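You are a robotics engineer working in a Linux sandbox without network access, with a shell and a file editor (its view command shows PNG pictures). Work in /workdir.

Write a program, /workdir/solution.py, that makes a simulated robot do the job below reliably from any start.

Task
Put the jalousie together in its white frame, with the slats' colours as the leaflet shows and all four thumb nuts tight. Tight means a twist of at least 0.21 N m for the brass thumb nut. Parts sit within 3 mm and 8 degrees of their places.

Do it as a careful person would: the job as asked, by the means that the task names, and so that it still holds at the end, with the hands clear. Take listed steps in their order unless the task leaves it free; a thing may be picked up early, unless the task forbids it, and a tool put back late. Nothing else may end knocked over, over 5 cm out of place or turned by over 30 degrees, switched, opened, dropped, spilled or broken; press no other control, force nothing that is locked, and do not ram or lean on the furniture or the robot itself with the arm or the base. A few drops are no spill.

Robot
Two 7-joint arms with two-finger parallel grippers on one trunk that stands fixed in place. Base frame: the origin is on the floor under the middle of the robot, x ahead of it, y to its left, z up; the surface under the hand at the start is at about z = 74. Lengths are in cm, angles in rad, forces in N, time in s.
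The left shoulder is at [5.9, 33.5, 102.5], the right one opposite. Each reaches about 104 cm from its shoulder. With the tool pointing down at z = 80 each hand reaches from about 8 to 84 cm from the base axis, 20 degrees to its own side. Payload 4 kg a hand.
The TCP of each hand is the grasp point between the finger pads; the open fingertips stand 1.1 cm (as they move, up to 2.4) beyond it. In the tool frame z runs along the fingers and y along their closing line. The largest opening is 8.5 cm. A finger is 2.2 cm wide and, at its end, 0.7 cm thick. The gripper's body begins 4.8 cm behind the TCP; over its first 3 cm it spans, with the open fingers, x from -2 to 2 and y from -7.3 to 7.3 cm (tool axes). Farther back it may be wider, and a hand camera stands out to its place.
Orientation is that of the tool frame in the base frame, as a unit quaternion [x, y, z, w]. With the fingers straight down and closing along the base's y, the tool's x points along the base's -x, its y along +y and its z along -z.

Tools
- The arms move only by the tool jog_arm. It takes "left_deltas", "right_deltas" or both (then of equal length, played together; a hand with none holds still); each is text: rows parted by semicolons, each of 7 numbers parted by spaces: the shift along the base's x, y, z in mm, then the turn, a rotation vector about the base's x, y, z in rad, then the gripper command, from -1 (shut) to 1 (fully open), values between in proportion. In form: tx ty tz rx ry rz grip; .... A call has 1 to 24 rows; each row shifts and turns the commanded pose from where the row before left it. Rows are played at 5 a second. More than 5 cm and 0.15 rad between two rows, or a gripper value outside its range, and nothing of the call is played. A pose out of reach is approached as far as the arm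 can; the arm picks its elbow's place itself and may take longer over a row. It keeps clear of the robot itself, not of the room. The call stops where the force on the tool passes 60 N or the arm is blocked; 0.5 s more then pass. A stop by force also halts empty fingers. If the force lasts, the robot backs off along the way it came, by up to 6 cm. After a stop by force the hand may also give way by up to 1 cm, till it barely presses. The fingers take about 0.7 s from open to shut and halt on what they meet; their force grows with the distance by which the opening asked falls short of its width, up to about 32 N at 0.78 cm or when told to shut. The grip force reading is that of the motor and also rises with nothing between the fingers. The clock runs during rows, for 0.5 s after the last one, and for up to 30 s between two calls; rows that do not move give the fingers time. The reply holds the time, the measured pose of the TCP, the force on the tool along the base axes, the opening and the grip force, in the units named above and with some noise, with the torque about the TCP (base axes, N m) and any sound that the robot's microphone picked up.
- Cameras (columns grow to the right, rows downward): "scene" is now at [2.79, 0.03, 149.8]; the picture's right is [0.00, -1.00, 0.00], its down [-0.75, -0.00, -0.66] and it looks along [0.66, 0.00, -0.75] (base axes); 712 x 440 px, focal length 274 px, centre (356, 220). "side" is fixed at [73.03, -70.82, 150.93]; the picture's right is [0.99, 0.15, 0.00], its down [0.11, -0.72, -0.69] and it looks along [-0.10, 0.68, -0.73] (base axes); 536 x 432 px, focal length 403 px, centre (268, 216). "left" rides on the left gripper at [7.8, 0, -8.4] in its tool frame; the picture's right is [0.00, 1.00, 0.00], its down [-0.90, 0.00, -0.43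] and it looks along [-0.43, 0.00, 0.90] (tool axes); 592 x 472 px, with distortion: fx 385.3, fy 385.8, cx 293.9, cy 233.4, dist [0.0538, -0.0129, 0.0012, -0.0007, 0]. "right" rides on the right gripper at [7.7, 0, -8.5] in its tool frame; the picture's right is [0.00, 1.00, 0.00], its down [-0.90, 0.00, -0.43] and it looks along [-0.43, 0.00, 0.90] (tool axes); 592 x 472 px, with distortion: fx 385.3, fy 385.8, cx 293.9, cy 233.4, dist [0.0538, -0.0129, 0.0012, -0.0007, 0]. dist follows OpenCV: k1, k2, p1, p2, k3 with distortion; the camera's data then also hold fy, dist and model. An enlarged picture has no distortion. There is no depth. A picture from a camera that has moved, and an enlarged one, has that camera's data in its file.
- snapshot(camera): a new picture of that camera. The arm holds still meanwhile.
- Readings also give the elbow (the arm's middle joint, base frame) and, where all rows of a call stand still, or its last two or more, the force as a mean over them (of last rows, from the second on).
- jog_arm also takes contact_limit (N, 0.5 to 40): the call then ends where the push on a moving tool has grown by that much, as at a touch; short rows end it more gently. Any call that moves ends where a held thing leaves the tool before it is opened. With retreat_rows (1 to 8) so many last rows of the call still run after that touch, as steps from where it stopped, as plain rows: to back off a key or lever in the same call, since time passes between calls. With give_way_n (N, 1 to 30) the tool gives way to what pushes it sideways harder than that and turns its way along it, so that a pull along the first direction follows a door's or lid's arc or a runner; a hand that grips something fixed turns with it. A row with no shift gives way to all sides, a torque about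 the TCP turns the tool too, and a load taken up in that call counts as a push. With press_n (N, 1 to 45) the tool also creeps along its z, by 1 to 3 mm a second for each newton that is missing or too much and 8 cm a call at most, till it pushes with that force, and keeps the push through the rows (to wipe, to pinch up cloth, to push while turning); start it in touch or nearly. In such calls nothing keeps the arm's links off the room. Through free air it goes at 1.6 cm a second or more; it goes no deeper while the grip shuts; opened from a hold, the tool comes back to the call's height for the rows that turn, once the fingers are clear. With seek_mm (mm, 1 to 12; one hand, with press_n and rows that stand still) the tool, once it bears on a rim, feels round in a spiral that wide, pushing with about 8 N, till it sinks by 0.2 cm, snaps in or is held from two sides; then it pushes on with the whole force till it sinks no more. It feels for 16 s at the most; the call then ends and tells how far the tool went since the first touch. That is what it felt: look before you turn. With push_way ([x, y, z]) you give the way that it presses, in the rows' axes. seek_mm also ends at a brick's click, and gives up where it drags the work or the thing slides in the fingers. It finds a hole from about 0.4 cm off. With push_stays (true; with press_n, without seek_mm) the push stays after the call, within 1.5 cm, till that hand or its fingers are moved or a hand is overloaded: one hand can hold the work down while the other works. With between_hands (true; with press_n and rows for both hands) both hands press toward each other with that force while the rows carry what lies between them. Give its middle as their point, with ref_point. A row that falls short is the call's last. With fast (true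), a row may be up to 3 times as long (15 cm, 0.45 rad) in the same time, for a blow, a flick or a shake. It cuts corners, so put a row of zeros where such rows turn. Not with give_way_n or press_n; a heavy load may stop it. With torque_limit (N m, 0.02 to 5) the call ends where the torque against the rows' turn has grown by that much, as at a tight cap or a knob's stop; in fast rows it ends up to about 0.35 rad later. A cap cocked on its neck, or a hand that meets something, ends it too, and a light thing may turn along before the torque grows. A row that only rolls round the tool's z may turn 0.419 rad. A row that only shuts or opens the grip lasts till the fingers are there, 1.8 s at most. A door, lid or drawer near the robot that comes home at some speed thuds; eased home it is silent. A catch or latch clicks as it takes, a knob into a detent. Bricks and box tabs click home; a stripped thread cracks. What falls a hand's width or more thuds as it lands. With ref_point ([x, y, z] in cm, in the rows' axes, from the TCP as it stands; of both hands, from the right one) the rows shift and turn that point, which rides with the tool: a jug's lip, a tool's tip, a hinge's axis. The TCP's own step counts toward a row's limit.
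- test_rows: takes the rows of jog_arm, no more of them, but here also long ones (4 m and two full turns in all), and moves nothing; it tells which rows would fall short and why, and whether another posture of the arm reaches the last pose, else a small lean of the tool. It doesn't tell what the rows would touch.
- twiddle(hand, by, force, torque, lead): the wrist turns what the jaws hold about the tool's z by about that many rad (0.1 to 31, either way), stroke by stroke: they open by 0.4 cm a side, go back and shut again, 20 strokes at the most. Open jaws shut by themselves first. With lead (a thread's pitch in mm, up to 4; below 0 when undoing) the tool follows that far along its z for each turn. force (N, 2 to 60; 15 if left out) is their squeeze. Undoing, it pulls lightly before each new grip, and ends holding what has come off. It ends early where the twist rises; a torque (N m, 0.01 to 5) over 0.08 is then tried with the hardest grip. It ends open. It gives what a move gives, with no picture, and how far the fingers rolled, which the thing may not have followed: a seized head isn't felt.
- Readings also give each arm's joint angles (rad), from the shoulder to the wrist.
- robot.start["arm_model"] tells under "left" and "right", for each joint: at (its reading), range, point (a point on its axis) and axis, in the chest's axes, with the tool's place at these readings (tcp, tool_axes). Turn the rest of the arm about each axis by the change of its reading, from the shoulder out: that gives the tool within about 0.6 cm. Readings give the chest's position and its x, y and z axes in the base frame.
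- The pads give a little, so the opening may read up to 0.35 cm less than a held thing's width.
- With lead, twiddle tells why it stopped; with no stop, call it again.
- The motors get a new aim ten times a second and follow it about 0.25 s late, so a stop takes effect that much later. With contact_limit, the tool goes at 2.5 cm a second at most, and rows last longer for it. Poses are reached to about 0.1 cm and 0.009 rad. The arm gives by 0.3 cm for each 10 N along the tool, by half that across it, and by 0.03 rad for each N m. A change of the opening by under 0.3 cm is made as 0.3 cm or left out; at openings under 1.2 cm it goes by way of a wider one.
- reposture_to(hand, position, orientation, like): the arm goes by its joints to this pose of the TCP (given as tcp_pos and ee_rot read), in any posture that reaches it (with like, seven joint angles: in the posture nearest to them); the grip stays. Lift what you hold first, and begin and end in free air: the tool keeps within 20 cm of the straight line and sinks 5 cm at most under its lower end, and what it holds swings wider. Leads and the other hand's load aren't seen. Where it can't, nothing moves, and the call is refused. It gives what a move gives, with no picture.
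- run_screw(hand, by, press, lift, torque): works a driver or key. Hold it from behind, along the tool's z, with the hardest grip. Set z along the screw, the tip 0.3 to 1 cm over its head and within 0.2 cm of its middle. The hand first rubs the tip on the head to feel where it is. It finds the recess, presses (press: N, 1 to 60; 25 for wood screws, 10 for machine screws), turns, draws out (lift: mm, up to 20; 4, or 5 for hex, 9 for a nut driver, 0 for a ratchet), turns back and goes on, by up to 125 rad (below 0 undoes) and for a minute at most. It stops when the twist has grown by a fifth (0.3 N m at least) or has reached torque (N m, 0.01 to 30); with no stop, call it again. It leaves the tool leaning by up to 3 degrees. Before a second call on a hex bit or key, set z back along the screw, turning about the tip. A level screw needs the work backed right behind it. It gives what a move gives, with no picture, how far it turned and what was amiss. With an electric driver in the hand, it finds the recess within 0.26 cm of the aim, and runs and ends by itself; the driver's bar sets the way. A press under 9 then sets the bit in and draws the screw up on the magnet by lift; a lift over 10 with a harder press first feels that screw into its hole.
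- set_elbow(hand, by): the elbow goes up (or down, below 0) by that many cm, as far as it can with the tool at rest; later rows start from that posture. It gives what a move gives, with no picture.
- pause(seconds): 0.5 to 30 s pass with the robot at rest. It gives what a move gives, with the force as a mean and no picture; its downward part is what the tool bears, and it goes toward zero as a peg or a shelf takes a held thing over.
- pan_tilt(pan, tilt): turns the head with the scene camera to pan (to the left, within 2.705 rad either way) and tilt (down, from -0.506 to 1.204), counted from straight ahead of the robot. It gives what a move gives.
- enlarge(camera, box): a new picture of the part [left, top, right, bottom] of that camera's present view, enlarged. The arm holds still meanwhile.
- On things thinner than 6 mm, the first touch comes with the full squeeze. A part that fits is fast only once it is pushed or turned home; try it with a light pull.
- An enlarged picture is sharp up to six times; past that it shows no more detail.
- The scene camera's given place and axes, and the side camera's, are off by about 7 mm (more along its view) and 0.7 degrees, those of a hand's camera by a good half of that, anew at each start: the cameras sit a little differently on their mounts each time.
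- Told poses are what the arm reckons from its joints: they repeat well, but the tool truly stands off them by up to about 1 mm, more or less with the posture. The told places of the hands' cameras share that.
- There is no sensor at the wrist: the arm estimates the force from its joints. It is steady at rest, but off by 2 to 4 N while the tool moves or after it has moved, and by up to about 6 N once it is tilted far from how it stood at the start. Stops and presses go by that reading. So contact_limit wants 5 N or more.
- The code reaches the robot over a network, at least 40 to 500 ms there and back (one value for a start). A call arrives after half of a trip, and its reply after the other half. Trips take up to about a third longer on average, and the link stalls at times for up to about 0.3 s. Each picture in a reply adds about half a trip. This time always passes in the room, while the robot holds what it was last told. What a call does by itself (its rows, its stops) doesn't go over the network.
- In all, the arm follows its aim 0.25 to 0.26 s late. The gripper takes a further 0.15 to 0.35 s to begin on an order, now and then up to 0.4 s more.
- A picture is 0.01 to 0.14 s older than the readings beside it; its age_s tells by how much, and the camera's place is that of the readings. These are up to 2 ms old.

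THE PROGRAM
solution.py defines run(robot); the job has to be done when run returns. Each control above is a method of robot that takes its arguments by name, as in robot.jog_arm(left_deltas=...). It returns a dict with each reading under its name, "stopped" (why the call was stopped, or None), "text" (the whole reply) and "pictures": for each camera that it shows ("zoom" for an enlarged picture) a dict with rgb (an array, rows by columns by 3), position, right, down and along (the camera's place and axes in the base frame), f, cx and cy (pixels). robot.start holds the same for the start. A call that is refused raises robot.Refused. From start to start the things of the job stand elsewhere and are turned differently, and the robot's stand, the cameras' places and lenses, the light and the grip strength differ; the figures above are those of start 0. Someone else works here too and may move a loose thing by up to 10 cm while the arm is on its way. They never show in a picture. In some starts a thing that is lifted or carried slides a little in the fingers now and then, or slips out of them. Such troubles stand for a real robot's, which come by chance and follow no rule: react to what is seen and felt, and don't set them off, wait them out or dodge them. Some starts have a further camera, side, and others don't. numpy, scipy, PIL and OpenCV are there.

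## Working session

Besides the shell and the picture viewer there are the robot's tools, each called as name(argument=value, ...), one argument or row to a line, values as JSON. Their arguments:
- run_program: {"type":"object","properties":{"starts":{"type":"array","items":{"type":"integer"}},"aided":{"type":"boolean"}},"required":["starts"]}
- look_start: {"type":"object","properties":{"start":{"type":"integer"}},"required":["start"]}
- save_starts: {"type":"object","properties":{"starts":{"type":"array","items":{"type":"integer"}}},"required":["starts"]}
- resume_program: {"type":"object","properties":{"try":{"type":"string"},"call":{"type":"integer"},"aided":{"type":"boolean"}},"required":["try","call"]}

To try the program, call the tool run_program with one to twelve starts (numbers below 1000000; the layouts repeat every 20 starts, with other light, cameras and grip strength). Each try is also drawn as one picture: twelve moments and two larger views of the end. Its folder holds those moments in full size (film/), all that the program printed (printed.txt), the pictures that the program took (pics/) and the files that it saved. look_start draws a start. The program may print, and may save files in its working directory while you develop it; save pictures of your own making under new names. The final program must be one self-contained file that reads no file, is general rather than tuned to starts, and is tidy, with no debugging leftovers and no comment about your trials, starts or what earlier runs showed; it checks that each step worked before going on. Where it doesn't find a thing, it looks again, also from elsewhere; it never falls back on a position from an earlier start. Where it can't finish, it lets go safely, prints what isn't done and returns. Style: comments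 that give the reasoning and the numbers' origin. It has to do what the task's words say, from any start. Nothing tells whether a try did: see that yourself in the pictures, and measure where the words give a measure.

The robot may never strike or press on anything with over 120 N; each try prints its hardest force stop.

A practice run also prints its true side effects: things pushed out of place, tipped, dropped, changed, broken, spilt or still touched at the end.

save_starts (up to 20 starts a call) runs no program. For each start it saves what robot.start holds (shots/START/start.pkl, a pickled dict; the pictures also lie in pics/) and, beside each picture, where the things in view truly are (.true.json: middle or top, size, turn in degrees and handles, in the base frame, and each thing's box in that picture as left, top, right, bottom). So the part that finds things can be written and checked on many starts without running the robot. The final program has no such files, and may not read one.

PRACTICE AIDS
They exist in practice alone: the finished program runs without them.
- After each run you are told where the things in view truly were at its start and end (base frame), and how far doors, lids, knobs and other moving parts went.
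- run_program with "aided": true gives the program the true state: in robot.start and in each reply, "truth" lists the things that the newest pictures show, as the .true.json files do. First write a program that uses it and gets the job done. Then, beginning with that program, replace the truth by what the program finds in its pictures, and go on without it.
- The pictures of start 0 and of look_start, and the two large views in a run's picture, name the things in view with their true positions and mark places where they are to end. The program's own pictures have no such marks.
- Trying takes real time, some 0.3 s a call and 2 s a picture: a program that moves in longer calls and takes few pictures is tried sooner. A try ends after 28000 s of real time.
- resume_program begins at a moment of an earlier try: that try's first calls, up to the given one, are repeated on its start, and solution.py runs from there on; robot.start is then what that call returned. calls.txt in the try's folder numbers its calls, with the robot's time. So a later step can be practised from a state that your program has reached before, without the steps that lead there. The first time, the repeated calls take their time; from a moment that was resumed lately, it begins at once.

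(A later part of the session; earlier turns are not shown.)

```bash
cd /workdir && cat src/d_bench.py src/e_find.py
```

```text
# -------------------------------------------------------------------- the bench and the ways

@functools.lru_cache(None)
def swept_hand(opening, width):
    """Points on the hand as it comes in along its axis and then closes."""
    return np.vstack([gripper(round(width, 1)).skin] + [gripper(round(opening, 1)).skin - d * UP for d in (0, 1.5, 3.5, HOVER)])


# poses: those that the part goes through at this goal, the one where it is let go first.
Goal = namedtuple("Goal", "cost poses")
Plan = namedtuple("Plan", "cost arm grip flip skew goal")


class Bench:
    """What is known to stand on the table, and how the arms get about among it."""

    CELL, MAP_FROM = 0.5, np.array([-30.0, -60.0])      # the map of the table, in the frame's axes

    def __init__(self, robot):
        self.link = Link(robot)
        self.left, self.right = self.arms = Arm(self.link, "left"), Arm(self.link, "right")
        self.frame = self.bare = None
        self.table = 74.0       # as told, until the frame's height is measured
        self.fixtures = []
        self.slats = [Part(SLAT, colour) for colour in ("yellow", "teal") for _ in range(4)]
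        self.battens = [Part(BATTEN, "white") for _ in range(2)]
        self.nuts = [Part(NUT, "yellow") for _ in range(4)]

    def other(self, arm):
        return self.right if arm is self.left else self.left

    def part_solids(self, but=None, colour=None):
        return [solid for part in self.slats + self.battens + self.nuts
                if part is not but and part.pose is not None and colour in (None, part.colour)
                for solid in part.kind.shape.placed(part.pose)]

    def solids(self, but=None):
        return self.fixtures + FRAME.placed(self.frame) + self.part_solids(but)

    def before_leaflets(self, points):
        """How far points are in front of the leaflets. These stand 4 cm behind the frame and are
        26.5 cm high; some lean back, and one that is turned about leans out over its foot."""
        local = apply(inverse(self.frame), points)
        height = local[..., 2] + FRAME_HEIGHT
        return np.maximum(13 + np.clip(0.73 * (26.5 - height), 0, 0.5 * np.abs(height)) - local[..., 0], height - 27)

    def room(self, points, solids, enough=3.0):
        """The least distance of points from the table, the leaflets and the solids, up to enough."""
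        least = min(enough, points[:, 2].min() - self.table, self.before_leaflets(points).min())
        points = points[points[:, 2] < max(solid.centre[2] + min(solid.radius, 8) for solid in solids) + enough]
        low, high = points.min(0, initial=FAR), points.max(0, initial=-FAR)
        for solid in solids:
            if np.linalg.norm(np.clip(solid.centre, low, high) - solid.centre) < solid.radius + least and least > 0:
                least = min(least, solid.distance(points).min())
        return least

    def bare_around(self, points):
        """The radius of bare table under each point."""
        cells = (apply(inverse(self.frame), points)[..., :2] - self.MAP_FROM) / self.CELL
        return ndimage.map_coordinates(self.bare, np.moveaxis(cells, -1, 0), order=1)

    def spots(self, part, near):
        """Poses for a part to rest in on bare table in front of the frame, the best first."""
        places = np.array([(x, y, -FRAME_HEIGHT) for x in np.arange(-22, -9, 0.5) for y in range(-32, 40, 2)])
        half = part.kind.shape.corners[:, 0].max()
        footprints = apply(self.frame, places[:, None] + np.linspace(-half, half, 9)[:, None] * (0, 1, 0))
        bare = self.bare_around(footprints).min(1)
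        # Beyond 6.5 cm, room to topple without leaving the table, a short carry counts for more.
        merit = np.minimum(bare, 6.5) - 0.04 * np.linalg.norm(footprints[:, 4] - near, axis=1)
        chosen = []
        for i in np.argsort(-merit):
            if bare[i] > 3 and all(np.linalg.norm(places[i] - places[j]) > 3.5 for j in chosen):
                chosen.append(i)
                t = self.frame @ pose(places[i]) @ turn("z", 90) @ shift(z=-part.kind.shape.corners[:, 2].min())
                if self.room(apply(t, part.kind.shape.skin) + 3 * UP * 0.5, self.solids(part)) > 1.4:
                    yield t

    def cheapest(self, arm, tools, costs, grip, solids, bound):
        """Of the rows of tool poses, the cheapest that the arm reaches without touching: cost, index."""
        strain = np.maximum(arm.strain(tools), arm.strain(tools @ back(4))).max(1)
        totals, best = np.where(strain < 5, costs + strain, np.inf), None
        for i in np.argsort(totals):
            if totals[i] >= bound:
                break
            points = np.vstack([apply(t, swept_hand(grip.opening, grip.width)) for t in tools[i]])
            room = self.room(points, solids, 0.6)
            if room > 0.07:
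                # Things that aren't modelled, like another kit's, can only stand where the table isn't bare.
                low = points[points[:, 2] < self.table + 3]
                total = totals[i] + 4 * (0.6 - room) + (np.mean(self.bare_around(low) < 0.5) if len(low) else 0)
                if total < bound:
                    bound, best = total, i
        return bound, best

    def plan(self, part, start, goals, grips, arms, extra=()):
        """The cheapest arm and grip that take the part from the pose start and bring it to a goal."""
        solids, best, bound = self.solids(part) + list(extra), None, 30
        ends, end_costs = np.array([goal.poses for goal in goals]), np.array([goal.cost for goal in goals])
        for arm, grip in sorted(itertools.product(arms, grips), key=lambda choice: choice[1].cost):
            # Jaws that come a little askew set the part straight as they close, but push it about.
            tips = shift(z=fingertip(grip.width) - 0.5)
            picks = [(flip, tips @ turn("x", a) @ inverse(tips), abs(a) / 4) for flip in part.kind.flips for a in (0, 14, -14)]
            tools = np.array([[start @ flip @ grip.tool @ skew] for flip, skew, _ in picks])
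            cost, pick = self.cheapest(arm, tools, grip.cost + np.array([p[2] for p in picks]), grip, solids, bound)
            if pick is not None:
                release = grip._replace(opening=min(grip.opening, grip.width + (0.65 if grip.width < 1 else 1.2)))
                cost, end = self.cheapest(arm, ends @ grip.tool, cost + end_costs, release, solids, bound)
                if end is not None:
                    best, bound = Plan(cost, arm, grip, *picks[pick][:2], goals[end]), cost
        return best

    def routes(self, arm, end):
        """Corners of clear ways to the tool pose end, the lowest first: what slips has less far to fall."""
        start, solids = arm.aim, self.solids() + self.other(arm).solids()
        cloud = gripper(round(max(arm.gap, arm.asked), 1)).skin
        if arm.held:
            cloud, margin, floor = np.vstack([cloud, apply(arm.grasp, arm.held.kind.shape.skin)]), 0.9, 0
        else:
            margin, floor = 2.5, self.table + 13       # high enough for the things that aren't modelled
        margin = min(self.room(apply(t, cloud), solids, margin) for t in (start, end)) - 0.05
        ahead = self.frame[:3, 0]
        front = min(start[:3, 3] @ ahead, end[:3, 3] @ ahead)
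        for rise in (0, 0.7, 1.5, 2.5, 3.5, 5, 7, 10, 14):
            level = max(floor, min(start[2, 3], end[2, 3])) + rise
            a, b = (moved(t, max(0, level - t[2, 3]) * UP) for t in (start, end))
            # Straight across, or drawn toward the robot first: out of the rack, or away from the leaflets.
            for via in [()] + [[moved(t, (front - more - t[:3, 3] @ ahead) * ahead) for t in (a, b)] for more in (0, 8)[:1 + (not arm.held)]]:
                corners = [a, *via, b, end]
                poses = np.array(trace([start] + corners, 1.0 if arm.held else 2.5))
                points = (cloud @ poses[:, :3, :3].swapaxes(1, 2) + poses[:, None, :3, 3]).reshape(-1, 3)
                if arm.strain(poses).max() < max(12, arm.strain(start) + 1) and self.room(points, solids, margin) >= margin:
                    yield corners

    def travel(self, arm, end):
        for corners in itertools.islice(self.routes(arm, end), 4):
            if arm.can_follow(trace([arm.aim] + corners, 4.0)):
                return arm.move(*corners, pace=3.0 if arm.held else 4.5)
        # The present posture is in the way: change it well above the table and clear of the leaflets.
        start, above = (moved(t, max(0, self.table + 20 - t[2, 3]) * UP
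                              - max(0, 18 - self.before_leaflets(t[:3, 3])) * self.frame[:3, 0]) for t in (arm.aim, end))
        arm.move(moved(arm.aim, min(5, start[2, 3] - arm.aim[2, 3]) * UP), start)
        arm.swing_to(above)
        for corners in itertools.islice(self.routes(arm, end), 1):
            return arm.move(*corners, pace=3.0)
        raise Trouble("no clear way for the %s arm" % arm.name)

    def park(self, *arms):
        for arm in arms:
            if apart(arm.aim, arm.home)[0] > 2:
                self.travel(arm, arm.home)
                arm.swing_to(arm.home)


# ---------------------------------------------------------------------------------- finding

VIEW_ATTITUDES = np.array([attitude(yaw, lean, roll) for yaw in range(-80, 81, 20)
                           for lean in range(0, 51, 10) for roll in (0, 17, -17, 35, -35)])


class Finder(Bench):
    """Calibrates the cameras and finds the parts."""

    def __init__(self, robot):
        super().__init__(robot)
        self.mounts = {camera: np.eye(4) for camera in ("scene", "left", "right")}
        self.overview = None

    def view(self, picture, camera):
        return View(picture, self.mounts[camera], self.left.solids() + self.right.solids())

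    def snap(self, camera):
        return self.view(self.link.call("snapshot", camera=camera)["pictures"][camera], camera)

    def zoom(self, point, half_width):
        """The scene camera's picture of so many cm to each side of a point; sharp up to six times."""
        whole = np.array([self.overview.width, self.overview.height])
        size = whole * np.clip(2 * half_width * self.overview.scale(point) / whole[0], 1 / 6, 1)
        corner = np.clip(self.overview.project(point)[0] - size / 2, 0, whole - size)
        reply = self.link.call("enlarge", camera="scene", box=[int(round(v)) for v in (*corner, *corner + size)])
        return self.view(reply["pictures"]["zoom"], "scene")

    def viewpoint(self, arm, point, distance, wish, unlike=()):
        """Cost and tool pose for a look at point, near the attitude wished and unlike the given views."""
        tools = VIEW_ATTITUDES.copy()
        cameras = tools @ arm.camera
        tools[:, :3, 3] = point - distance * cameras[:, :3, 2] - cameras[:, :3, 3]
        costs = arm.strain(tools) + np.array([apart(t, wish)[1] for t in VIEW_ATTITUDES]) / 15
        for view in unlike:     # two views fix a thing's depth if they are 25 degrees apart
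            costs += np.maximum(0, 25 - angle(cameras[:, :3, 2], point - view.eye)) / 3
        solids = self.solids()
        for i in np.argsort(costs)[:np.count_nonzero(costs < 14)]:
            points = apply(tools[i], gripper(WIDE).skin)
            if self.room(points, solids) > 2.5 and points[:, 2].min() > self.table + 7.5:
                return costs[i], tools[i]
        return np.inf, None

    def look(self, arm, point, distance, wish=attitude(lean=20), unlike=()):
        tool = self.viewpoint(arm, point, distance, wish, unlike)[1]
        if tool is None:
            raise Trouble("the %s hand can't look there" % arm.name)
        self.park(self.other(arm))
        arm.asked = WIDE        # open fingers hide the least
        self.travel(arm, tool)
        return self.snap(arm.name)

    def look_twice(self, point, distance):
        """Two views of a point by the hand that gets there best."""
        arm = min(self.arms, key=lambda a: self.viewpoint(a, point, distance, attitude(lean=20))[0]
                  - 0.03 * a.side * (point[1] - self.frame[1, 3]))
        first = self.look(arm, point, distance)
        return [first, self.look(arm, point, distance, attitude(lean=20, roll=-25 * arm.side), [first])]

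    # The frame and the cameras.

    def frame_in(self, view, guess, reach):
        """The frame's pose as this one view has it, within reach cm of the guess; None if it isn't there."""
        guess = Fit([view], FRAME_OUTLINE, "white").search(grid_of(guess, reach, reach, 0.5, (-2, 0, 2)), 0.5, keep=4)[0]
        fit = Fit([view], FRAME, "white")
        found = fit.adjust(guess, (1,) * 6)
        return found if min(fit.quality(found)) > 0.65 else None

    def find_frame(self):
        """Search all the table within the arms' reach; returns the close view and the frame's pose in it."""
        for tilt in (0.9, 1.05, 0.75):
            self.link.call("pan_tilt", pan=0, tilt=tilt)
            self.link.call("pause", seconds=0.5)
            self.overview = self.snap("scene")
            seeds = grid_of(shift(62, 0, self.table + FRAME_HEIGHT), 28, 40, 1.5, range(-32, 33, 8))
            for guess in Fit([self.overview], FRAME_OUTLINE, "white").search(seeds, 1.5, level=True, keep=6)[:3]:
                view = self.zoom(guess[:3, 3], 20)
                found = self.frame_in(view, guess, 1)
                if found is not None:
                    self.frame = guess
                    return view, found
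        raise Trouble("the frame isn't to be seen")

    def calibrate(self):
        """Fix the frame's pose and the three cameras' mounts from several views of the frame."""
        scene, in_scene = self.find_frame()
        start, sightings = self.frame, []
        # Turns about all three axes show a mount's shift; a sideways move alone shows its roll.
        for arm, count in ((self.right, 5), (self.left, 3)):
            views = []
            for y, yaw, lean, roll in ((-6, 0, 20, 0), (6, 0, 20, 0), (0, 20, 20, 35), (0, 80, 40, 0), (0, -20, 0, 0))[:count]:
                view = self.look(arm, apply(start, (-2, -arm.side * y, 0)), 27, attitude(-arm.side * yaw, lean, -arm.side * roll))
                found = self.frame_in(view, start, 3)
                if found is not None:
                    views.append((view.told, apply(inverse(view.pose) @ found, FRAME.corners[::12])))
            if len(views) < count - 1:
                raise Trouble("the %s camera doesn't see the frame" % arm.name)
            sightings.append(views)

        def unpack(x):
            return stepped(start, np.r_[x[:3], 0, 0, x[3]]), twist(x[4:].reshape(2, 6))

        def misses(x):
            frame, mounts = unpack(x)
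            # A view's corners are off together by about 0.5 mm; a mount by 5 mm and 0.4 degrees.
            return np.concatenate([(apply(inverse(told @ mount) @ frame, FRAME.corners[::12]) - seen).ravel() / (0.05 * np.sqrt(len(seen)))
                                   for views, mount in zip(sightings, mounts) for told, seen in views]
                                  + [x[4:] / np.tile(np.repeat([0.5, 0.007], 3), 2)])

        self.frame, (self.mounts["right"], self.mounts["left"]) = unpack(least_squares(misses, np.zeros(16), x_scale="jac").x)
        self.mounts["scene"] = inverse(scene.told) @ self.frame @ inverse(in_scene) @ scene.pose
        self.table = self.frame[2, 3] - FRAME_HEIGHT
        self.fixtures = BRACKETS.placed(self.frame @ shift(z=-FRAME_HEIGHT))

    def register(self, view, extra=()):
        """Correct a view's place by the frame in it: the arm is up to 1 mm off, and the frame has play."""
        fit = Fit([view], FRAME, "white", self.fixtures + self.part_solids() + list(extra))
        seen = fit.adjust(self.frame, (0.12, 0.12, 0.08, 0.15, 0.15, 0.3))
        if fit.quality(seen)[0] > 0.6:
            view.pose = self.frame @ inverse(seen) @ view.pose
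        return view

    def read_leaflet(self):
        """The slats' colours from the right, off the view from above: the largest patch of just those two."""
        for y, half_width in ((12, 28), (32, 28), (-12, 28), (0, 50)):
            view = self.zoom(apply(self.frame, (20, y, 6)), half_width)
            r, g, b = np.moveaxis(view.image, -1, 0) + 4
            teal, yellow = (r < 0.75 * g) & (b > 0.7 * g), (b < 0.65 * r) & (g > 0.6 * r) & (g < r)
            to_cm = view.scale(apply(self.frame, (20, y, 6)))
            patch = cv2.morphologyEx((teal | yellow).astype(np.uint8), cv2.MORPH_CLOSE, np.ones((int(0.3 * to_cm) + 1,) * 2))
            patch = cv2.morphologyEx(patch, cv2.MORPH_OPEN, np.ones((int(2.5 * to_cm),) * 2))
            count, labels, stats, centres = cv2.connectedComponentsWithStats(patch)
            for i in 1 + np.argsort(-stats[1:, cv2.CC_STAT_AREA]):
                row = int(centres[i, 1])
                columns = np.flatnonzero(labels[row] == i)
                behind = self.before_leaflets(view.at_height(centres[i], self.table + 4)) < -3
                if behind and len(columns) > 24:
                    shares = [teal[row - 2:row + 3, stripe].mean() for stripe in np.array_split(columns[::-1], 8)]
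                    if sum(share > 0.6 for share in shares) == 4 and sum(share < 0.4 for share in shares) == 4:
                        return ["teal" if share > 0.5 else "yellow" for share in shares]
        raise Trouble("the leaflet can't be read")

    def map_table(self):
        """With the arms away, note where the table shows its plain grey."""
        self.park(*self.arms)
        self.overview = view = self.snap("scene")
        cells = np.stack(np.meshgrid(np.arange(92), np.arange(220), indexing="ij"), -1) * self.CELL + self.MAP_FROM
        points = apply(self.frame, np.dstack([cells, np.full(cells.shape[:2], -FRAME_HEIGHT)]))
        pixels = view.project(points)[0].astype(np.float32)
        colours = np.log(cv2.remap(view.image, pixels[..., 0], pixels[..., 1], cv2.INTER_LINEAR) + 4)
        change = colours - np.median(colours[(np.abs(cells - (-13, 0)) < (3, 20)).all(-1)], axis=0)
        plain = (np.ptp(change, axis=-1) < 0.18) & (np.abs(change.mean(-1) + 0.1) < 0.4)
        self.bare = ndimage.distance_transform_edt(np.pad(ndimage.median_filter(plain, 3), 1))[1:-1, 1:-1] * self.CELL

    # The loose parts.

    def fit(self, part, views):
        twins = self.part_solids(part, part.colour) + (FRAME.placed(self.frame) if part.colour == "white" else [])
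        return Fit(views, part.kind.shape, part.colour, self.solids(part), twins)

    def detect(self, part, views, seeds, reach, level=False, least=0.62):
        """The part's best pose from these seeds; None if the pictures don't bear it out."""
        fit = self.fit(part, views)
        slack = (0.3, 0.3, 0.1 if len(views) > 1 else 0.02, 0.3, 0.3, 4) if level else (0.3, 0.3, 0.3, 6, 6, 6)
        found = np.array([fit.adjust(t, slack, level, (0.12, 0.07, 0.04)) for t in fit.search(seeds, reach, level)[:4]])
        best = found[fit.score(found[:, None], fit.maps(0.04, found[0, :3, 3])).argmax()]
        edges, colour = fit.quality(best)
        inside = min([0] + [solid.distance(apply(best, part.kind.shape.face)).min() for solid in self.part_solids(part)])
        return best if edges > least and colour > 0.5 and inside > -0.25 else None

    def blobs(self, view, part):
        """Patches of the part's colour that no known thing explains, the likeliest first.

        Each comes as points along its pixels' rays, from just over what lies behind to 4.5 cm before it.
        """
        fit = self.fit(part, [view])
        pixels = np.stack(np.meshgrid(np.arange(view.width), np.arange(view.height)), -1)
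        rays = view.rays(pixels)
        depth = np.minimum(view.depths(self.solids(part)), (self.table - view.eye[2]) / np.minimum(rays[..., 2], -0.05))
        behind = view.eye + rays * depth[..., None]
        to_cm = view.focal[0] / np.median(depth)
        mask = (fit.tints[0] > 0) & (self.before_leaflets(behind) > 0.3) & (view.depths(view.blind) == FAR)
        mask &= np.abs(apply(inverse(self.frame), behind)[..., :2]).max(-1) < 56
        mask = cv2.morphologyEx(mask.astype(np.uint8), cv2.MORPH_OPEN, np.ones((int(0.35 * to_cm) + 1,) * 2))
        count, labels, stats, centres = cv2.connectedComponentsWithStats(mask)
        areas = stats[:, cv2.CC_STAT_AREA] / to_cm ** 2
        whole = part.kind.shape.area.sum() / 4      # a convex body's mean outline
        found = []
        for i in sorted(np.flatnonzero(areas[1:] > part.kind.least) + 1, key=lambda i: abs(np.log(areas[i] / whole))):
            rows, columns = np.nonzero(labels == i)
            # A thing's middle is most likely near the middle of its patch.
            order = np.argsort(np.hypot(columns - centres[i, 0], rows - centres[i, 1]))
            some = order[(np.linspace(0, 0.95, 24) ** 2 * len(order)).astype(int)]
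            ways, ground = unit(rays[rows[some], columns[some]]), behind[rows[some], columns[some]]
            found.append(np.vstack([ground - d * ways for d in ((1.2, 0.5, 2.0) if part.kind is NUT else (2.0, 0.6, 3.2, 4.5))]))
        return found

    def examine(self, part, places):
        """Look closely where the part's middle may be, and fit it in any orientation."""
        try:
            views = self.look_twice(np.median(places, axis=0), part.kind.viewing)
        except Trouble:
            return False
        seeds = np.array([pose(place) for place in places]) @ part.kind.turns[:, None]
        part.pose = self.detect(part, views, seeds, part.kind.reach)
        part.sure = part.pose is not None
        return part.sure

    def lookouts(self, part):
        """Views to search in: the scene camera's, then a hand's from above, first where it was last."""
        places = [apply(self.frame, (-4, y, -2)) for y in (0, 28, -30)]
        if part.last_place is not None:
            places.sort(key=lambda place: np.linalg.norm(place - part.last_place))
            places.insert(0, part.last_place)
        for place in places:
            self.park(*self.arms)
            yield self.zoom(place, 22)
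        for place in places:
            yield self.look(self.left if place[1] > self.frame[1, 3] else self.right, place, 33)

    def locate(self, part):
        """Make sure of the part's pose, searching for it if need be."""
        if part.sure:
            return
        if part.pose is not None:
            near = part.pose[:3, 3] + part.kind.reach * np.array(list(itertools.product((0, -1, 1), repeat=3)))
            part.lose()
            if self.examine(part, near):
                return
        for view in self.lookouts(part):
            for places in self.blobs(view, part)[:2]:
                if self.examine(part, places):
                    return
        raise Trouble("a %s %s isn't to be found" % (part.colour if part.kind is SLAT else "loose", part.kind.name))

    def find_stock(self, parts, height, fixture):
        """Find parts that wait side by side, pointing away from the robot, and place their fixture."""
        self.park(*self.arms)
        kind, middles = parts[0].kind, []
        scene = self.zoom(apply(self.frame, (-3, 0, -2)), 52)
        level = pose((*self.frame[:2, 3], self.table + height), self.frame[:3, :3])
        for part in parts[::4]:
            seeds = grid_of(level, 14, 48, 0.7, (-12, -6, 0, 6, 12))
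            middles.append(self.fit(part, [scene]).search(seeds, 0.7, level=True, keep=8)[0])
        middle = pose(np.mean([t[:3, 3] for t in middles], axis=0), middles[0][:3, :3])
        views = self.look_twice(middle[:3, 3], kind.viewing + 2)
        for part in parts:
            part.pose = self.detect(part, views, grid_of(middle, 2.5, 18, 0.4, (-3, 0, 3)), 0.4, level=True, least=0.5)
            part.sure = part.pose is not None
        found = [part.pose for part in parts if part.sure]
        if found:
            self.fixtures += fixture.placed(pose((*np.mean(found, axis=0)[:2, 3], self.table), found[0][:3, :3]))

    def spot_nuts(self):
        """Rough poses of the loose nuts from the scene camera; anyone may have moved them since the last look."""
        self.park(*self.arms)
        missing = [nut for nut in self.nuts if not nut.fitted]
        for nut in missing:
            nut.lose()
        for y in (-30, 0, 28):
            if not missing:
                break
            view = self.zoom(apply(self.frame, (-4, y, -3)), 21)
            for places in self.blobs(view, missing[0])[:7]:
                while missing:      # nuts that touch make one patch
                    seeds = np.array([pose(place) for place in places]) @ NUT.turns[::2, None]
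                    missing[0].pose = self.detect(missing[0], [view], seeds, 0.5)
                    if missing[0].pose is None:
                        break
                    missing.pop(0)
```

```bash
cd /workdir && cat src/f_job.py; cat dev/t.py; ls runs/011_start1 runs/011_start1/pics
```

```text
# --------------------------------------------------------------------------------- handling

def tool_for(arm, t):
    """The tool pose that puts the held part at t."""
    return t @ inverse(arm.grasp)


class Handler(Finder):
    """Takes parts, changes the grip on them, and lowers them into their places."""

    def close_on(self, arm, part, plan):
        """Come in over the part, have a last look, and shut the jaws on it."""
        hold = plan.grip.tool @ plan.skew
        expected = part.pose = part.pose @ plan.flip
        arm.asked = plan.grip.opening
        self.travel(arm, expected @ hold @ back(HOVER))
        found = self.detect(part, [self.snap(arm.name)], grid_of(expected, 0.9, 0.9, 0.3, (0, -6, 6)), 0.3, level=True, least=0.5)
        if found is None:
            part.lose()
            raise Trouble("the %s isn't where it was" % part.kind.name)
        part.pose = part.nearest_flip(found, expected)
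        if apart(part.pose, expected)[0] > 0.6 or apart(part.pose, expected)[1] > 8:
            part.sure = False
            raise Trouble("the %s has moved" % part.kind.name)
        part.sure = False
        target = part.pose @ hold
        arm.move(target @ back(2))
        arm.settle(target @ back(2))
        if arm.feel(target, pace=0.35) > 0.25:
            raise Trouble("the fingers met something beside the %s" % part.kind.name)
        arm.jaws(0)
        if not -0.45 < arm.gap - plan.grip.width < 0.45:
            part.lose()
            raise Trouble("the jaws missed the %s" % part.kind.name)
        # The jaws centre the part and square it to their faces; the rest stays as it lay.
        grasp, tips = inverse(arm.pose) @ part.pose, shift(z=fingertip(arm.gap) - 0.5)
        across = grasp[:3, :3] @ plan.grip.tool[:3, 1]
        grasp = tips @ twist(np.r_[0, 0, 0, np.cross(across, (0, 1, 0))]) @ inverse(tips) @ grasp
        grasp[1, 3] = 0
        arm.held, arm.grasp, arm.width, part.pose = part, grasp, arm.gap, None

    def lift(self, arm):
        """Draw the held part up between its neighbours, in the plane of the jaws, until it is free."""
        across, solids = arm.aim[:3, 1], self.solids()
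        way = unit(UP - across * across[2])
        for height in (1.2, 1.7, 2.2, 3, 4, 5, 6.5):
            above = moved(arm.aim, height * way)
            if self.room(apply(above @ arm.grasp, arm.held.kind.shape.skin), solids) > 0.9:
                break
        if arm.feel(above, limit=20, pace=0.5) > 0.5:
            arm.jaws(arm.width + 1.2) if arm.let_go() else None
            raise Trouble("the part is stuck")

    def take(self, part, plan):
        self.park(self.other(plan.arm))
        self.close_on(plan.arm, part, plan)
        self.lift(plan.arm)

    def release(self, arm, more=1.2):
        part = arm.let_go()
        arm.jaws(arm.width + more)
        arm.move(arm.aim @ back(2), pace=0.7)
        arm.move(arm.aim @ back(HOVER - 3))
        return part

    def set_down(self, arm, rest):
        """Lower the held part until the table bears it, and let go."""
        self.travel(arm, moved(tool_for(arm, rest), 1.3 * UP))
        short = arm.feel(moved(tool_for(arm, rest), -0.15 * UP), limit=6)
        part = self.release(arm)
        # A slat stands as it was put; a nut or a batten may have been put down on a tilt, to fall flat.
        part.sure = part.kind is SLAT and short < 0.5
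        if part.sure:
            part.pose = pose((*part.pose[:2, 3], rest[2, 3]), rest[:3, :3])

    def rests(self, part, spots):
        """Goals on the spots: upright, or tilted so little that the part falls upright."""
        if part.kind is NUT:
            # A nut stands on its collar up to a tilt of 38 degrees. One that is upside down is too far
            # round for a single grip, and first goes on its side.
            tilts = ((0, 0), (18, 2), (-18, 2)) + (((90, 9), (-90, 9)) if part.pose is not None and part.pose[2, 2] < -0.4 else ())
            ways = [(turn("z", yaw) @ turn("y", tilt), cost) for yaw in range(0, 360, 30) for tilt, cost in tilts]
        else:
            # A batten on its narrow side tips over from 20 degrees on.
            tilts = ((0, 0),) + (((45, 5), (-45, 5)) if part.kind is BATTEN else ())
            ways = [(turn("z", yaw) @ turn("x", tilt), cost) for yaw in (0, 180) for tilt, cost in tilts]
        return [Goal(cost + 0.3 * rank, [moved(spot @ way, (self.table - apply(spot @ way, part.kind.shape.corners)[:, 2].min()) * UP)])
                for rank, spot in enumerate(spots) for way, cost in ways]

    def hand_over(self, slat, spots):
        """Take a lying slat by its edges and pass it to the other hand, which takes its faces."""
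        for spot, giver in itertools.product(spots, sorted(self.arms, key=lambda a: -a.side * slat.pose[1, 3])):
            # Both hands lean 45 degrees to their own sides, with the slat between them over the spot.
            station = pose((*spot[:2, 3] + 1.0 * self.frame[:2, 0], self.table + 6), self.frame[:3, :3]) @ turn("x", 45 * giver.side)
            first = self.plan(slat, slat.pose, [Goal(0, [station @ flip]) for flip in BAR_FLIPS], EDGE_GRIPS, [giver])
            if first:
                hand = gripper(first.grip.opening).placed(first.goal.poses[0] @ first.grip.tool)
                onward = (self.rests(slat, spots), FACE_GRIPS, [self.other(giver)])
                if self.plan(slat, station, *onward, hand):
                    break
        else:
            return None
        self.take(slat, first)
        self.travel(giver, tool_for(giver, first.goal.poses[0]))
        self.gauge(giver)
        slat.pose = giver.pose @ giver.grasp
        second = self.plan(slat, slat.pose, *onward, gripper(first.grip.opening).placed(giver.pose))
        if not second:
            raise Trouble("the other hand can't take the slat")
        self.close_on(second.arm, slat, second)
        giver.held = None
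        giver.jaws(first.grip.opening)
        giver.move(giver.aim @ back(HOVER), pace=1.5)
        self.park(giver)
        return second

    def fetch(self, part, goals, grips, arms):
        """Get the part into a hand that can bring it to a goal, by way of the table if need be."""
        for _ in range(4):
            self.locate(part)
            plan = self.plan(part, part.pose, goals, grips, arms)
            if plan:
                self.take(part, plan)
                return plan
            halfway = (part.pose[:3, 3] + goals[0].poses[0][:3, 3]) / 2
            spots = list(itertools.islice((t for t in itertools.islice(self.spots(part, halfway), 14)
                                           if self.plan(part, t, goals, grips, arms)), 2))
            if not spots:
                raise Trouble("there is no free spot to change the grip on the " + part.kind.name)
            loose = {"slat": FACE_GRIPS, "batten": BATTEN_GRIPS + SIDE_GRIPS, "nut": ANY_NUT_GRIPS}[part.kind.name]
            plan = self.plan(part, part.pose, self.rests(part, spots), loose, self.arms)
            if plan:
                self.take(part, plan)
            elif part.kind is SLAT:
                plan = self.hand_over(part, spots)
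            if not plan:
                part.sure = False
                raise Trouble("the %s lies where no grip fits" % part.kind.name)
            self.set_down(plan.arm, plan.goal.poses[0])
        raise Trouble("the %s doesn't come to lie right" % part.kind.name)

    def gauge(self, arm):
        """Measure the held part against the frame. It may have slid, though only along the jaws' faces."""
        part, tool = arm.held, arm.pose
        guess = tool @ arm.grasp
        views = [self.snap(arm.name)]
        if part.kind is not NUT:    # the hand's camera sees one end of a bar only; the hand hides a nut from the head
            views.append(self.zoom(guess[:3, 3], part.kind.shape.corners.max() + 6))
        fit = self.fit(part, [self.register(view, part.kind.shape.placed(guess)) for view in views])
        flat = np.abs(arm.grasp[1, :3]) < 0.5
        slack = np.r_[np.where(flat, 0.2, 0.08), np.where(flat, 0.4, 2.0)]
        slides = np.array([[tool @ shift(x, 0, z + 1.5) @ turn("y", a) @ back(1.5) @ arm.grasp for x in np.arange(-1.2, 1.3, 0.3)
                            for z in np.arange(-0.3, 1.3, 0.3)] for a in np.arange(-21, 22, 3)])
        found = np.array([fit.adjust(t, slack) for t in (guess, *fit.search(slides, 0.3, keep=6)[:2])])
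        scores = fit.score(found[:, None], fit.maps(0.04, guess[:3, 3]))[:, 0]
        best = found[0 if scores[0] > scores.max() - 0.03 else scores.argmax()]
        if fit.quality(best)[0] < 0.5:
            raise Trouble("the %s can't be made out in the hand" % part.kind.name)
        arm.grasp = inverse(tool) @ part.nearest_flip(best, guess)

    def lower_in(self, arm, goal, way, depth, enough, offsets):
        """Lower the held part along way to goal, depth cm past first contact; enough cm show that it is in."""
        def tool(at, offset=0):
            return tool_for(arm, moved(goal, (at - depth) * way + offset))

        self.travel(arm, tool(-1.8))
        for attempt, offset in enumerate(offsets):
            if attempt % 3 == 0:
                self.gauge(arm)
                if arm.strain(tool(depth)) > 8 or self.room(apply(tool(depth), gripper(round(arm.width, 1)).skin), self.solids()) <= 0:
                    raise Trouble("the %s has slid too far in the fingers" % arm.held.kind.name)
            offset = self.frame[:3, :3] @ (*offset, 0)
            arm.settle(tool(-0.5, offset))
            if depth - arm.feel(tool(depth, offset)) > enough:
                return
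            arm.move(tool(-0.9, offset), pace=1.0)
        raise Trouble("the %s doesn't go in" % arm.held.kind.name)

    def check_seat(self, arm, part, seat):
        """Measure a bar that has been let go over its seat; tells by how much its worst corner is off."""
        views = [self.snap(arm.name), self.zoom(seat[:3, 3], part.kind.shape.corners.max() + 8)]
        part.pose = None
        views = [self.register(view, part.kind.shape.placed(seat)) for view in views]
        seeds = np.array([[seat @ shift(z=z) @ turn("y", a) for z in np.arange(0, 3.1, 0.3)] for a in np.arange(-12, 13, 2)])
        found = self.detect(part, views, seeds, 0.3, least=0.55)
        part.sure = found is not None
        part.pose = part.nearest_flip(found, seat) if part.sure else seat
        if not part.sure:
            raise Trouble("the %s isn't to be seen in its place" % part.kind.name)
        return np.linalg.norm(apply(part.pose, part.kind.shape.corners) - apply(seat, part.kind.shape.corners), axis=1).max()

    def push_home(self, arm, part, seat):
        """Press a bar that hangs in its guides down with the shut fingertips, toward its higher end."""
        top, half = part.kind.shape.corners[:, 2].max(), part.kind.shape.corners[:, 0].max()
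        local = inverse(seat) @ part.pose
        along = np.clip(local[2, 0] * 30, -0.6, 0.6) * half
        tips = Grip(None, 0, 0, 0)
        tools = np.array([[seat @ shift(along, 0.2, top) @ attitude(yaw, lean, roll) @ back(fingertip(0) + 0.3)]
                          for yaw in (0, 180) for lean in (15, 30, 45) for roll in (0, 12, -12)])
        best = self.cheapest(arm, tools, np.zeros(len(tools)), tips, self.solids(part), 30)[1]
        if best is None:
            raise Trouble("the %s can't be pushed home" % part.kind.name)
        arm.asked = 0
        above = moved(tools[best, 0], seat[:3, 2] * (local[2, 3] + along * local[2, 0] + 1.5))
        self.travel(arm, above)
        arm.feel(moved(tools[best, 0], -0.4 * seat[:3, 2]), limit=10, pace=0.3)
        arm.move(above, above @ back(4))

    def stand_down(self):
        """Put down whatever is held, and take both arms away."""
        for arm in self.arms:
            if arm.held:
                part = arm.held
                try:
                    self.lift(arm)
                    spots = list(itertools.islice(self.spots(part, arm.pose[:3, 3]), 3))
                    rests = np.array([goal.poses for goal in self.rests(part, spots)]
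                                     + [[moved(spot @ turn("x", 90), 0.9 * UP - spot[2, 3] * UP + self.table * UP) @ flip]
                                        for spot in spots for flip in part.kind.flips if part.kind is SLAT and arm.width > 2])
                    best = self.cheapest(arm, tool_for(arm, rests), np.zeros(len(rests)), Grip(None, arm.width, arm.width + 1.2, 0), self.solids(), 30)[1] if spots else None
                    if best is not None:
                        self.set_down(arm, rests[best, 0])
                except Trouble as why:
                    print("while putting a part aside:", why)
                if arm.held:
                    arm.feel(moved(arm.pose, (self.table + 2 - arm.pose[2, 3]) * UP), pace=0.3)
                    self.release(arm)
                part.sure = False
            elif arm.asked < arm.gap - 0.1:
                arm.jaws(arm.gap + 1.2)
            if arm.pose[2, 3] < self.table + 12:
                arm.play(trace([arm.aim, arm.aim @ back(4)], 1.0))
            self.park(arm)


# ---------------------------------------------------------------------------------- the job

TIGHT = 0.32        # N m: the task's 0.21, and twice the error of a twist measured against the open hand
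PITCH = 0.125       # the studs' thread
NUT_SEAT = 1.9      # a tight nut's middle over the frame: the batten and half of itself
NUT_START = 0.6     # a nut drops this far over a stud before the thread bites


class Job(Handler):
    """The leaflet's steps. Each can be run again after a trouble, from wherever the parts then are."""

    def __init__(self, robot):
        super().__init__(robot)
        self.colours = None

    def get_ready(self):
        for arm in self.arms:
            arm.move(pose(arm.home[:3, 3], arm.aim[:3, :3]))
            arm.swing_to(arm.home)
        self.calibrate()
        self.map_table()
        self.colours = self.read_leaflet()
        for part in self.slats + self.battens:
            part.lose()
        self.find_stock(self.battens, ON_TRAY, TRAY)
        self.find_stock(self.slats, IN_RACK, RACK)
        self.spot_nuts()

    def next_part(self, parts, place):
        """Go on with one that went astray, else take the nearest; one that keeps failing waits."""
        part = min((part for part in parts if not part.fitted), key=lambda part: (
            part.failures // 3, part.sure, 0 if part.pose is None else np.linalg.norm(part.pose[:3, 3] - place)))
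        part.failures += 1
        return part

    def fit_bar(self, part, seat, put_in):
        """Bring a slat or batten to its seat, unless it already hangs in its guides, and see it home."""
        self.locate(part)
        corners = apply(inverse(seat) @ part.nearest_flip(part.pose, seat), part.kind.shape.corners) - part.kind.shape.corners
        guided = np.abs(corners[:, 1]).max() < 0.3 and np.abs(corners[:, 0].mean()) < 0.25 and corners[:, 2].max() < (3.5 if part.kind is SLAT else 1.8)
        arm = self.right if guided else put_in()
        if guided:
            self.look(arm, seat[:3, 3], 22)
        for _ in range(3):
            if self.check_seat(arm, part, seat) < 0.25:     # the task allows 3 mm
                part.fitted = True
                return
            if np.abs((inverse(seat) @ part.pose)[:2, 3]).max() > 0.3 or (part.kind is BATTEN and apply(part.pose, part.kind.shape.corners)[:, 2].max() > seat[2, 3] + 2.6):
                break
            self.push_home(arm, part, seat)
        raise Trouble("the %s isn't home" % part.kind.name)

    def fit_slat(self, index):
        mouth = self.frame @ shift(y=SLOT_MOUTHS[index]) @ turn("x", SLOT_LEAN)
        slat = self.next_part([slat for slat in self.slats if slat.colour == self.colours[index]], mouth[:3, 3])

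        def put_in():
            # 1.5 cm in, the slot guides the slat and its weight takes it home. Only the right hand can lean
            # the slots' way. The aim is a little to the right: from there the slanted push slides it in.
            goal = mouth @ shift(z=2 - 1.5)
            arm = self.fetch(slat, [Goal(0, [goal])], SLOT_GRIPS, [self.right]).arm
            self.lower_in(arm, goal, -mouth[:3, 2], 1.7, 1.3, [(0, -0.03), (0, -0.11), (0, 0.05), (0.12, -0.05), (-0.12, -0.05), (0, -0.18)])
            self.release(arm, 0.65)
            return arm

        self.fit_bar(slat, mouth @ shift(z=-2.39), put_in)

    def fit_batten(self, side):
        seat = self.frame @ shift(side * STUD_X, 0, 0.5) @ turn("z", 90)
        batten = self.next_part(self.battens, seat[:3, 3])

        def put_in():
            # Where the far studs are out of an upright hand's reach, the batten comes rolled toward the robot.
            # It then goes only 6 mm onto them, as its holes allow, and falls level when it is let go.
            depths = {0: 1.6, 4: 1.0, 8: 0.6, 11: 0.55}
            goals = [Goal(roll / 3, [self.frame @ shift(side * STUD_X, 0, STUD_TOP - depth + 0.3) @ turn("y", -roll)
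                                     @ turn("z", yaw) @ shift(z=0.2)]) for roll, depth in depths.items() for yaw in (90, -90)]
            plan = self.fetch(batten, goals, BATTEN_GRIPS, self.arms)
            goal = plan.goal.poses[0]
            depth = self.frame[2, 3] + STUD_TOP + 0.5 - goal[2, 3]
            self.lower_in(plan.arm, goal, -UP, depth, 0.38, [(0, 0), (0.1, 0), (-0.1, 0), (0, 0), (0, 0.1), (0, -0.1)])
            self.release(plan.arm)
            return plan.arm

        self.fit_bar(batten, seat, put_in)

    def fit_nut(self, x, y):
        stud = self.frame @ shift(x * STUD_X, y * STUD_Y, STUD_TOP)
        self.spot_nuts()
        nut = self.next_part([nut for nut in self.nuts if nut.pose is not None and not nut.fitted] or self.nuts, stud[:3, 3])
        self.locate(nut)

        def strokes(t, yaws):
            """The wrist turns 120 degrees at a time where it has the room, else 60."""
            return [Goal((120 - size) / 40, [t @ turn("z", yaw - share * size) for share in (0, 0.5, 1)])
                    for size in (120, 60) for yaw in yaws]

        local = inverse(stud) @ nut.pose
        if np.hypot(*local[:2, 3]) < 0.3 and local[2, 3] < 0.6 and local[2, 2] > 0.98:     # on the stud already
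            plan = self.plan(nut, nut.pose, strokes(nut.pose, range(0, 360, 60)), WRENCH_GRIPS, self.arms)
            if not plan:
                raise Trouble("no grip fits the nut on its stud")
            plan = plan._replace(flip=inverse(nut.pose) @ plan.goal.poses[0], skew=np.eye(4))
            self.park(self.other(plan.arm))
            self.close_on(plan.arm, nut, plan)
        else:
            plan = self.fetch(nut, strokes(stud @ shift(z=0.9 - NUT_START), range(0, 360, 15)), WRENCH_GRIPS, self.arms)
            around = [(0, 0)] + [(r * np.cos(a), r * np.sin(a)) for r in (0.13, 0.25) for a in np.arange(4) * np.pi / 2 + 6 * r]
            self.lower_in(plan.arm, plan.goal.poses[0] @ shift(z=-0.1), -UP, NUT_START + 0.1, 0.35, around)
        self.screw(plan.arm, round(apart(plan.goal.poses[0], plan.goal.poses[2])[1]))
        self.park(*self.arms)
        seat = self.frame @ shift(x * STUD_X, y * STUD_Y, NUT_SEAT)
        nut.pose, nut.sure = None, False
        view = self.register(self.zoom(seat[:3, 3] - 5 * y * self.frame[:3, 1], 15), NUT.shape.placed(seat))
        fit = self.fit(nut, [view])
        seeds = np.array([[seat @ shift(z=z) @ turn("z", spin) for z in np.arange(-0.2, 1.3, 0.1)] for spin in range(0, 60, 4)])
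        scores = fit.score(seeds, fit.maps(0.08, seat[:3, 3]))
        found = fit.adjust(seeds.reshape(-1, 4, 4)[scores.argmax()], (0.03, 0.03, 0.2, 0.5, 0.5, 5), reaches=(0.12, 0.07))
        nut.pose = found
        if apart(found, seat)[0] > 0.25 or fit.quality(found)[0] < 0.5:
            raise Trouble("the nut isn't down on the batten")
        nut.fitted = nut.sure = True

    def screw(self, arm, stroke):
        """Run the gripped nut down its stud, stroke by stroke, and pull it tight."""
        nut, tool = arm.let_go(), arm.aim
        axis, nut.sure = pose(nut.pose[:3, 3] + tool[:3, 3] - arm.pose[:3, 3]), False
        hold, opening = inverse(axis) @ tool, 3.7       # 4 mm clear of the corners
        travel = max(0, axis[2, 3] - self.frame[2, 3] - NUT_SEAT)
        turned = 0

        def at(degrees):
            return axis @ shift(z=-min(travel, (turned + degrees) / 360 * PITCH)) @ turn("z", -degrees) @ hold

        def arc(start, end, pace):
            return [at(a) for a in np.linspace(start, end, 1 + max(1, int(np.ceil(abs(end - start) / pace))))[1:]]

        def now():
            return -Rotation.from_matrix(arm.pose[:3, :3] @ tool[:3, :3].T).as_rotvec(degrees=True)[2]

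        def twist_felt():
            arm.play([arm.aim] * 3)
            lever = (arm.pose[:3, 3] - axis[:3, 3]) / 100
            return arm.reading("torque")[2] + np.cross(lever, arm.reading("ft_force"))[2]

        def close():
            # 2 mm under the flats is the lightest sure grip. Its jaws give way at about half a newton
            # metre, which spares the thread when a stroke runs into the seat.
            arm.jaws(2.3)
            if not 2.38 < arm.gap < 3.0:
                raise Trouble("the nut has left its stud")

        while turned < 360 * (travel / PITCH + 2.5):
            reached = 0
            for _ in range(6):
                gentle = reached > 0
                arrived = arm.play(arc(reached, min(reached + 12, stroke + 12) if gentle else stroke, 1.5 if gentle else 7.5),
                                   torque_limit=0.4 if gentle else 0.25)
                if arrived and arm.gap < arm.width + 0.08 and not gentle:
                    reached = stroke
                    break
                # The reading drifts, so the twist is what goes when the jaws open.
                reached, gripped = max(now(), 0.1), twist_felt()
                arm.jaws(opening)
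                held = gripped - twist_felt()
                if held > TIGHT:
                    arm.move(arm.aim @ back(4), pace=1.0)
                    return
                if held < 0.12 and gentle:
                    break
                close()
            # Go back by whole sixths, to meet the next pair of flats.
            sixths = 60 * np.floor((reached + 13) / 60)
            arm.asked = opening
            if sixths and not arm.play([arm.aim] + arc(reached, reached - sixths, 7.5)):
                raise Trouble("the wrist can't swing back")
            turned += sixths
            close()
            if reached - sixths > 0.2:
                arm.play(arc(reached - sixths, 0, 7.5))
        raise Trouble("the nut turns without getting tight")

    def steps(self):
        yield "finding the kit", self.get_ready
        for index in range(8):
            yield "slat %d" % (index + 1), functools.partial(self.fit_slat, index)
        for x, depth in ((1, "far"), (-1, "near")):
            yield "the %s batten" % depth, functools.partial(self.fit_batten, x)
        for (x, depth), (y, side) in itertools.product(((1, "far"), (-1, "near")), ((1, "left"), (-1, "right"))):
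            yield "the %s %s nut" % (depth, side), functools.partial(self.fit_nut, x, y)

    def attempt(self, name, action):
        for _ in range(8):
            try:
                action()
                return True
            except (Trouble, self.link.robot.Refused) as why:
                print("%s: %s" % (name, why))
            try:
                if self.frame is not None:
                    self.stand_down()
                    self.map_table()
            except (Trouble, self.link.robot.Refused) as why:
                print("while making room:", why)
        return False


def run(robot):
    job = Job(robot)
    steps = list(job.steps())
    while steps and job.attempt(*steps[0]):
        steps.pop(0)
    if job.frame is not None:
        job.attempt("taking the hands away", job.stand_down)
    print("Not done: " + ", ".join(name for name, _ in steps) if steps else "The jalousie is together.")
import pickle,time,sys,json,glob
for f in ('a_geom','b_vision','c_arm'): exec(open('/workdir/src/%s.py'%f).read())
np.set_printoptions(precision=3,suppress=True,linewidth=170)
def load(r): return pickle.load(open('/workdir/runs/%s/shots.pkl'%r,'rb'))
def draw(v,items,k=1):
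    im=cv2.resize(np.clip(v.image,0,255).astype(np.uint8),None,fx=k,fy=k,interpolation=cv2.INTER_CUBIC)
    for sh,t in items:
        s=sh.edges_seen(apply(inverse(t),v.eye)[None])[0]
        for p in v.project(apply(t,sh.edge[s]))[0]:
            if np.abs(p).max()<3000: cv2.circle(im,tuple(np.round(((p+.5)*k-.5)*16).astype(int)),12,(255,0,255),-1,cv2.LINE_AA,4)
    return im
def crop(v,items,p,r,size=300):
    c=v.project(np.array(p,float))[0]; n=r*v.scale(np.array(p,float)); k=size/(2*n)
    M=np.array([[k,0,size/2-k*c[0]],[0,k,size/2-k*c[1]]]); im=cv2.warpAffine(np.clip(v.image,0,255).astype(np.uint8),M,(size,size),flags=cv2.INTER_CUBIC)
    for sh,t in items:
        s=sh.edges_seen(apply(inverse(t),v.eye)[None])[0]
        for q in v.project(apply(t,sh.edge[s]))[0]:
            if np.abs(q).max()<3000: cv2.circle(im,tuple(np.round((M@np.r_[q,1])*16).astype(int)),14,(255,0,255),-1,cv2.LINE_AA,4)
    return im
def mont(ims,cols,sc=1):
    w=max(i.shape[1] for i in ims);h=max(i.shape[0] for i in ims); W=np.zeros((-(-len(ims)//cols)*h,cols*w,3),np.uint8)
    for k,i in enumerate(ims): W[(k//cols)*h:(k//cols)*h+i.shape[0],(k%cols)*w:(k%cols)*w+i.shape[1]]=i
    cv2.imwrite('/workdir/view/a.png',cv2.resize(W,None,fx=sc,fy=sc,interpolation=cv2.INTER_AREA)[...,::-1])
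def show(t): return np.r_[t[:3,3],Rotation.from_matrix(t[:3,:3]).as_euler('xyz',degrees=True)]
def rect(v,x0,x1,y0,y1,z,s):
    X,Y=np.meshgrid(np.arange(x1,x0,-1/s),np.arange(y1,y0,-1/s),indexing='ij'); uv=v.project(np.stack([X,Y,0*X+z],-1))[0].astype(np.float32)
    return np.clip(cv2.remap(v.image,uv[...,0],uv[...,1],cv2.INTER_LINEAR),0,255).astype(np.uint8)
import os
if os.path.exists('/workdir/dev/cal.pkl'): C=pickle.load(open('/workdir/dev/cal.pkl','rb'))
_S={}
def V(r,i):
    if r not in _S: _S[r]=load(r)
    s=_S[r][i]; return View(s,s['cam'],C[r][1][s['cam']])
runs/011_start1:
calls.txt
film
film.png
fits.pkl
log.txt
pics
printed.txt
s00.pkl
solution.py

runs/011_start1/pics:
000_left.json
000_left.png
000_right.json
000_right.png
000_scene.json
000_scene.png
000_side.json
000_side.png
009_scene.json
009_scene.png
010_zoom.json
010_zoom.png
014_right.json
014_right.png
017_right.json
017_right.png
021_right.json
021_right.png
024_right.json
024_right.png
028_right.json
028_right.png
035_left.json
035_left.png
039_left.json
039_left.png
042_left.json
042_left.png
048_scene.json
048_scene.png
049_zoom.json
049_zoom.png
050_zoom.json
050_zoom.png
051_zoom.json
051_zoom.png
052_zoom.json
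052_zoom.png
```

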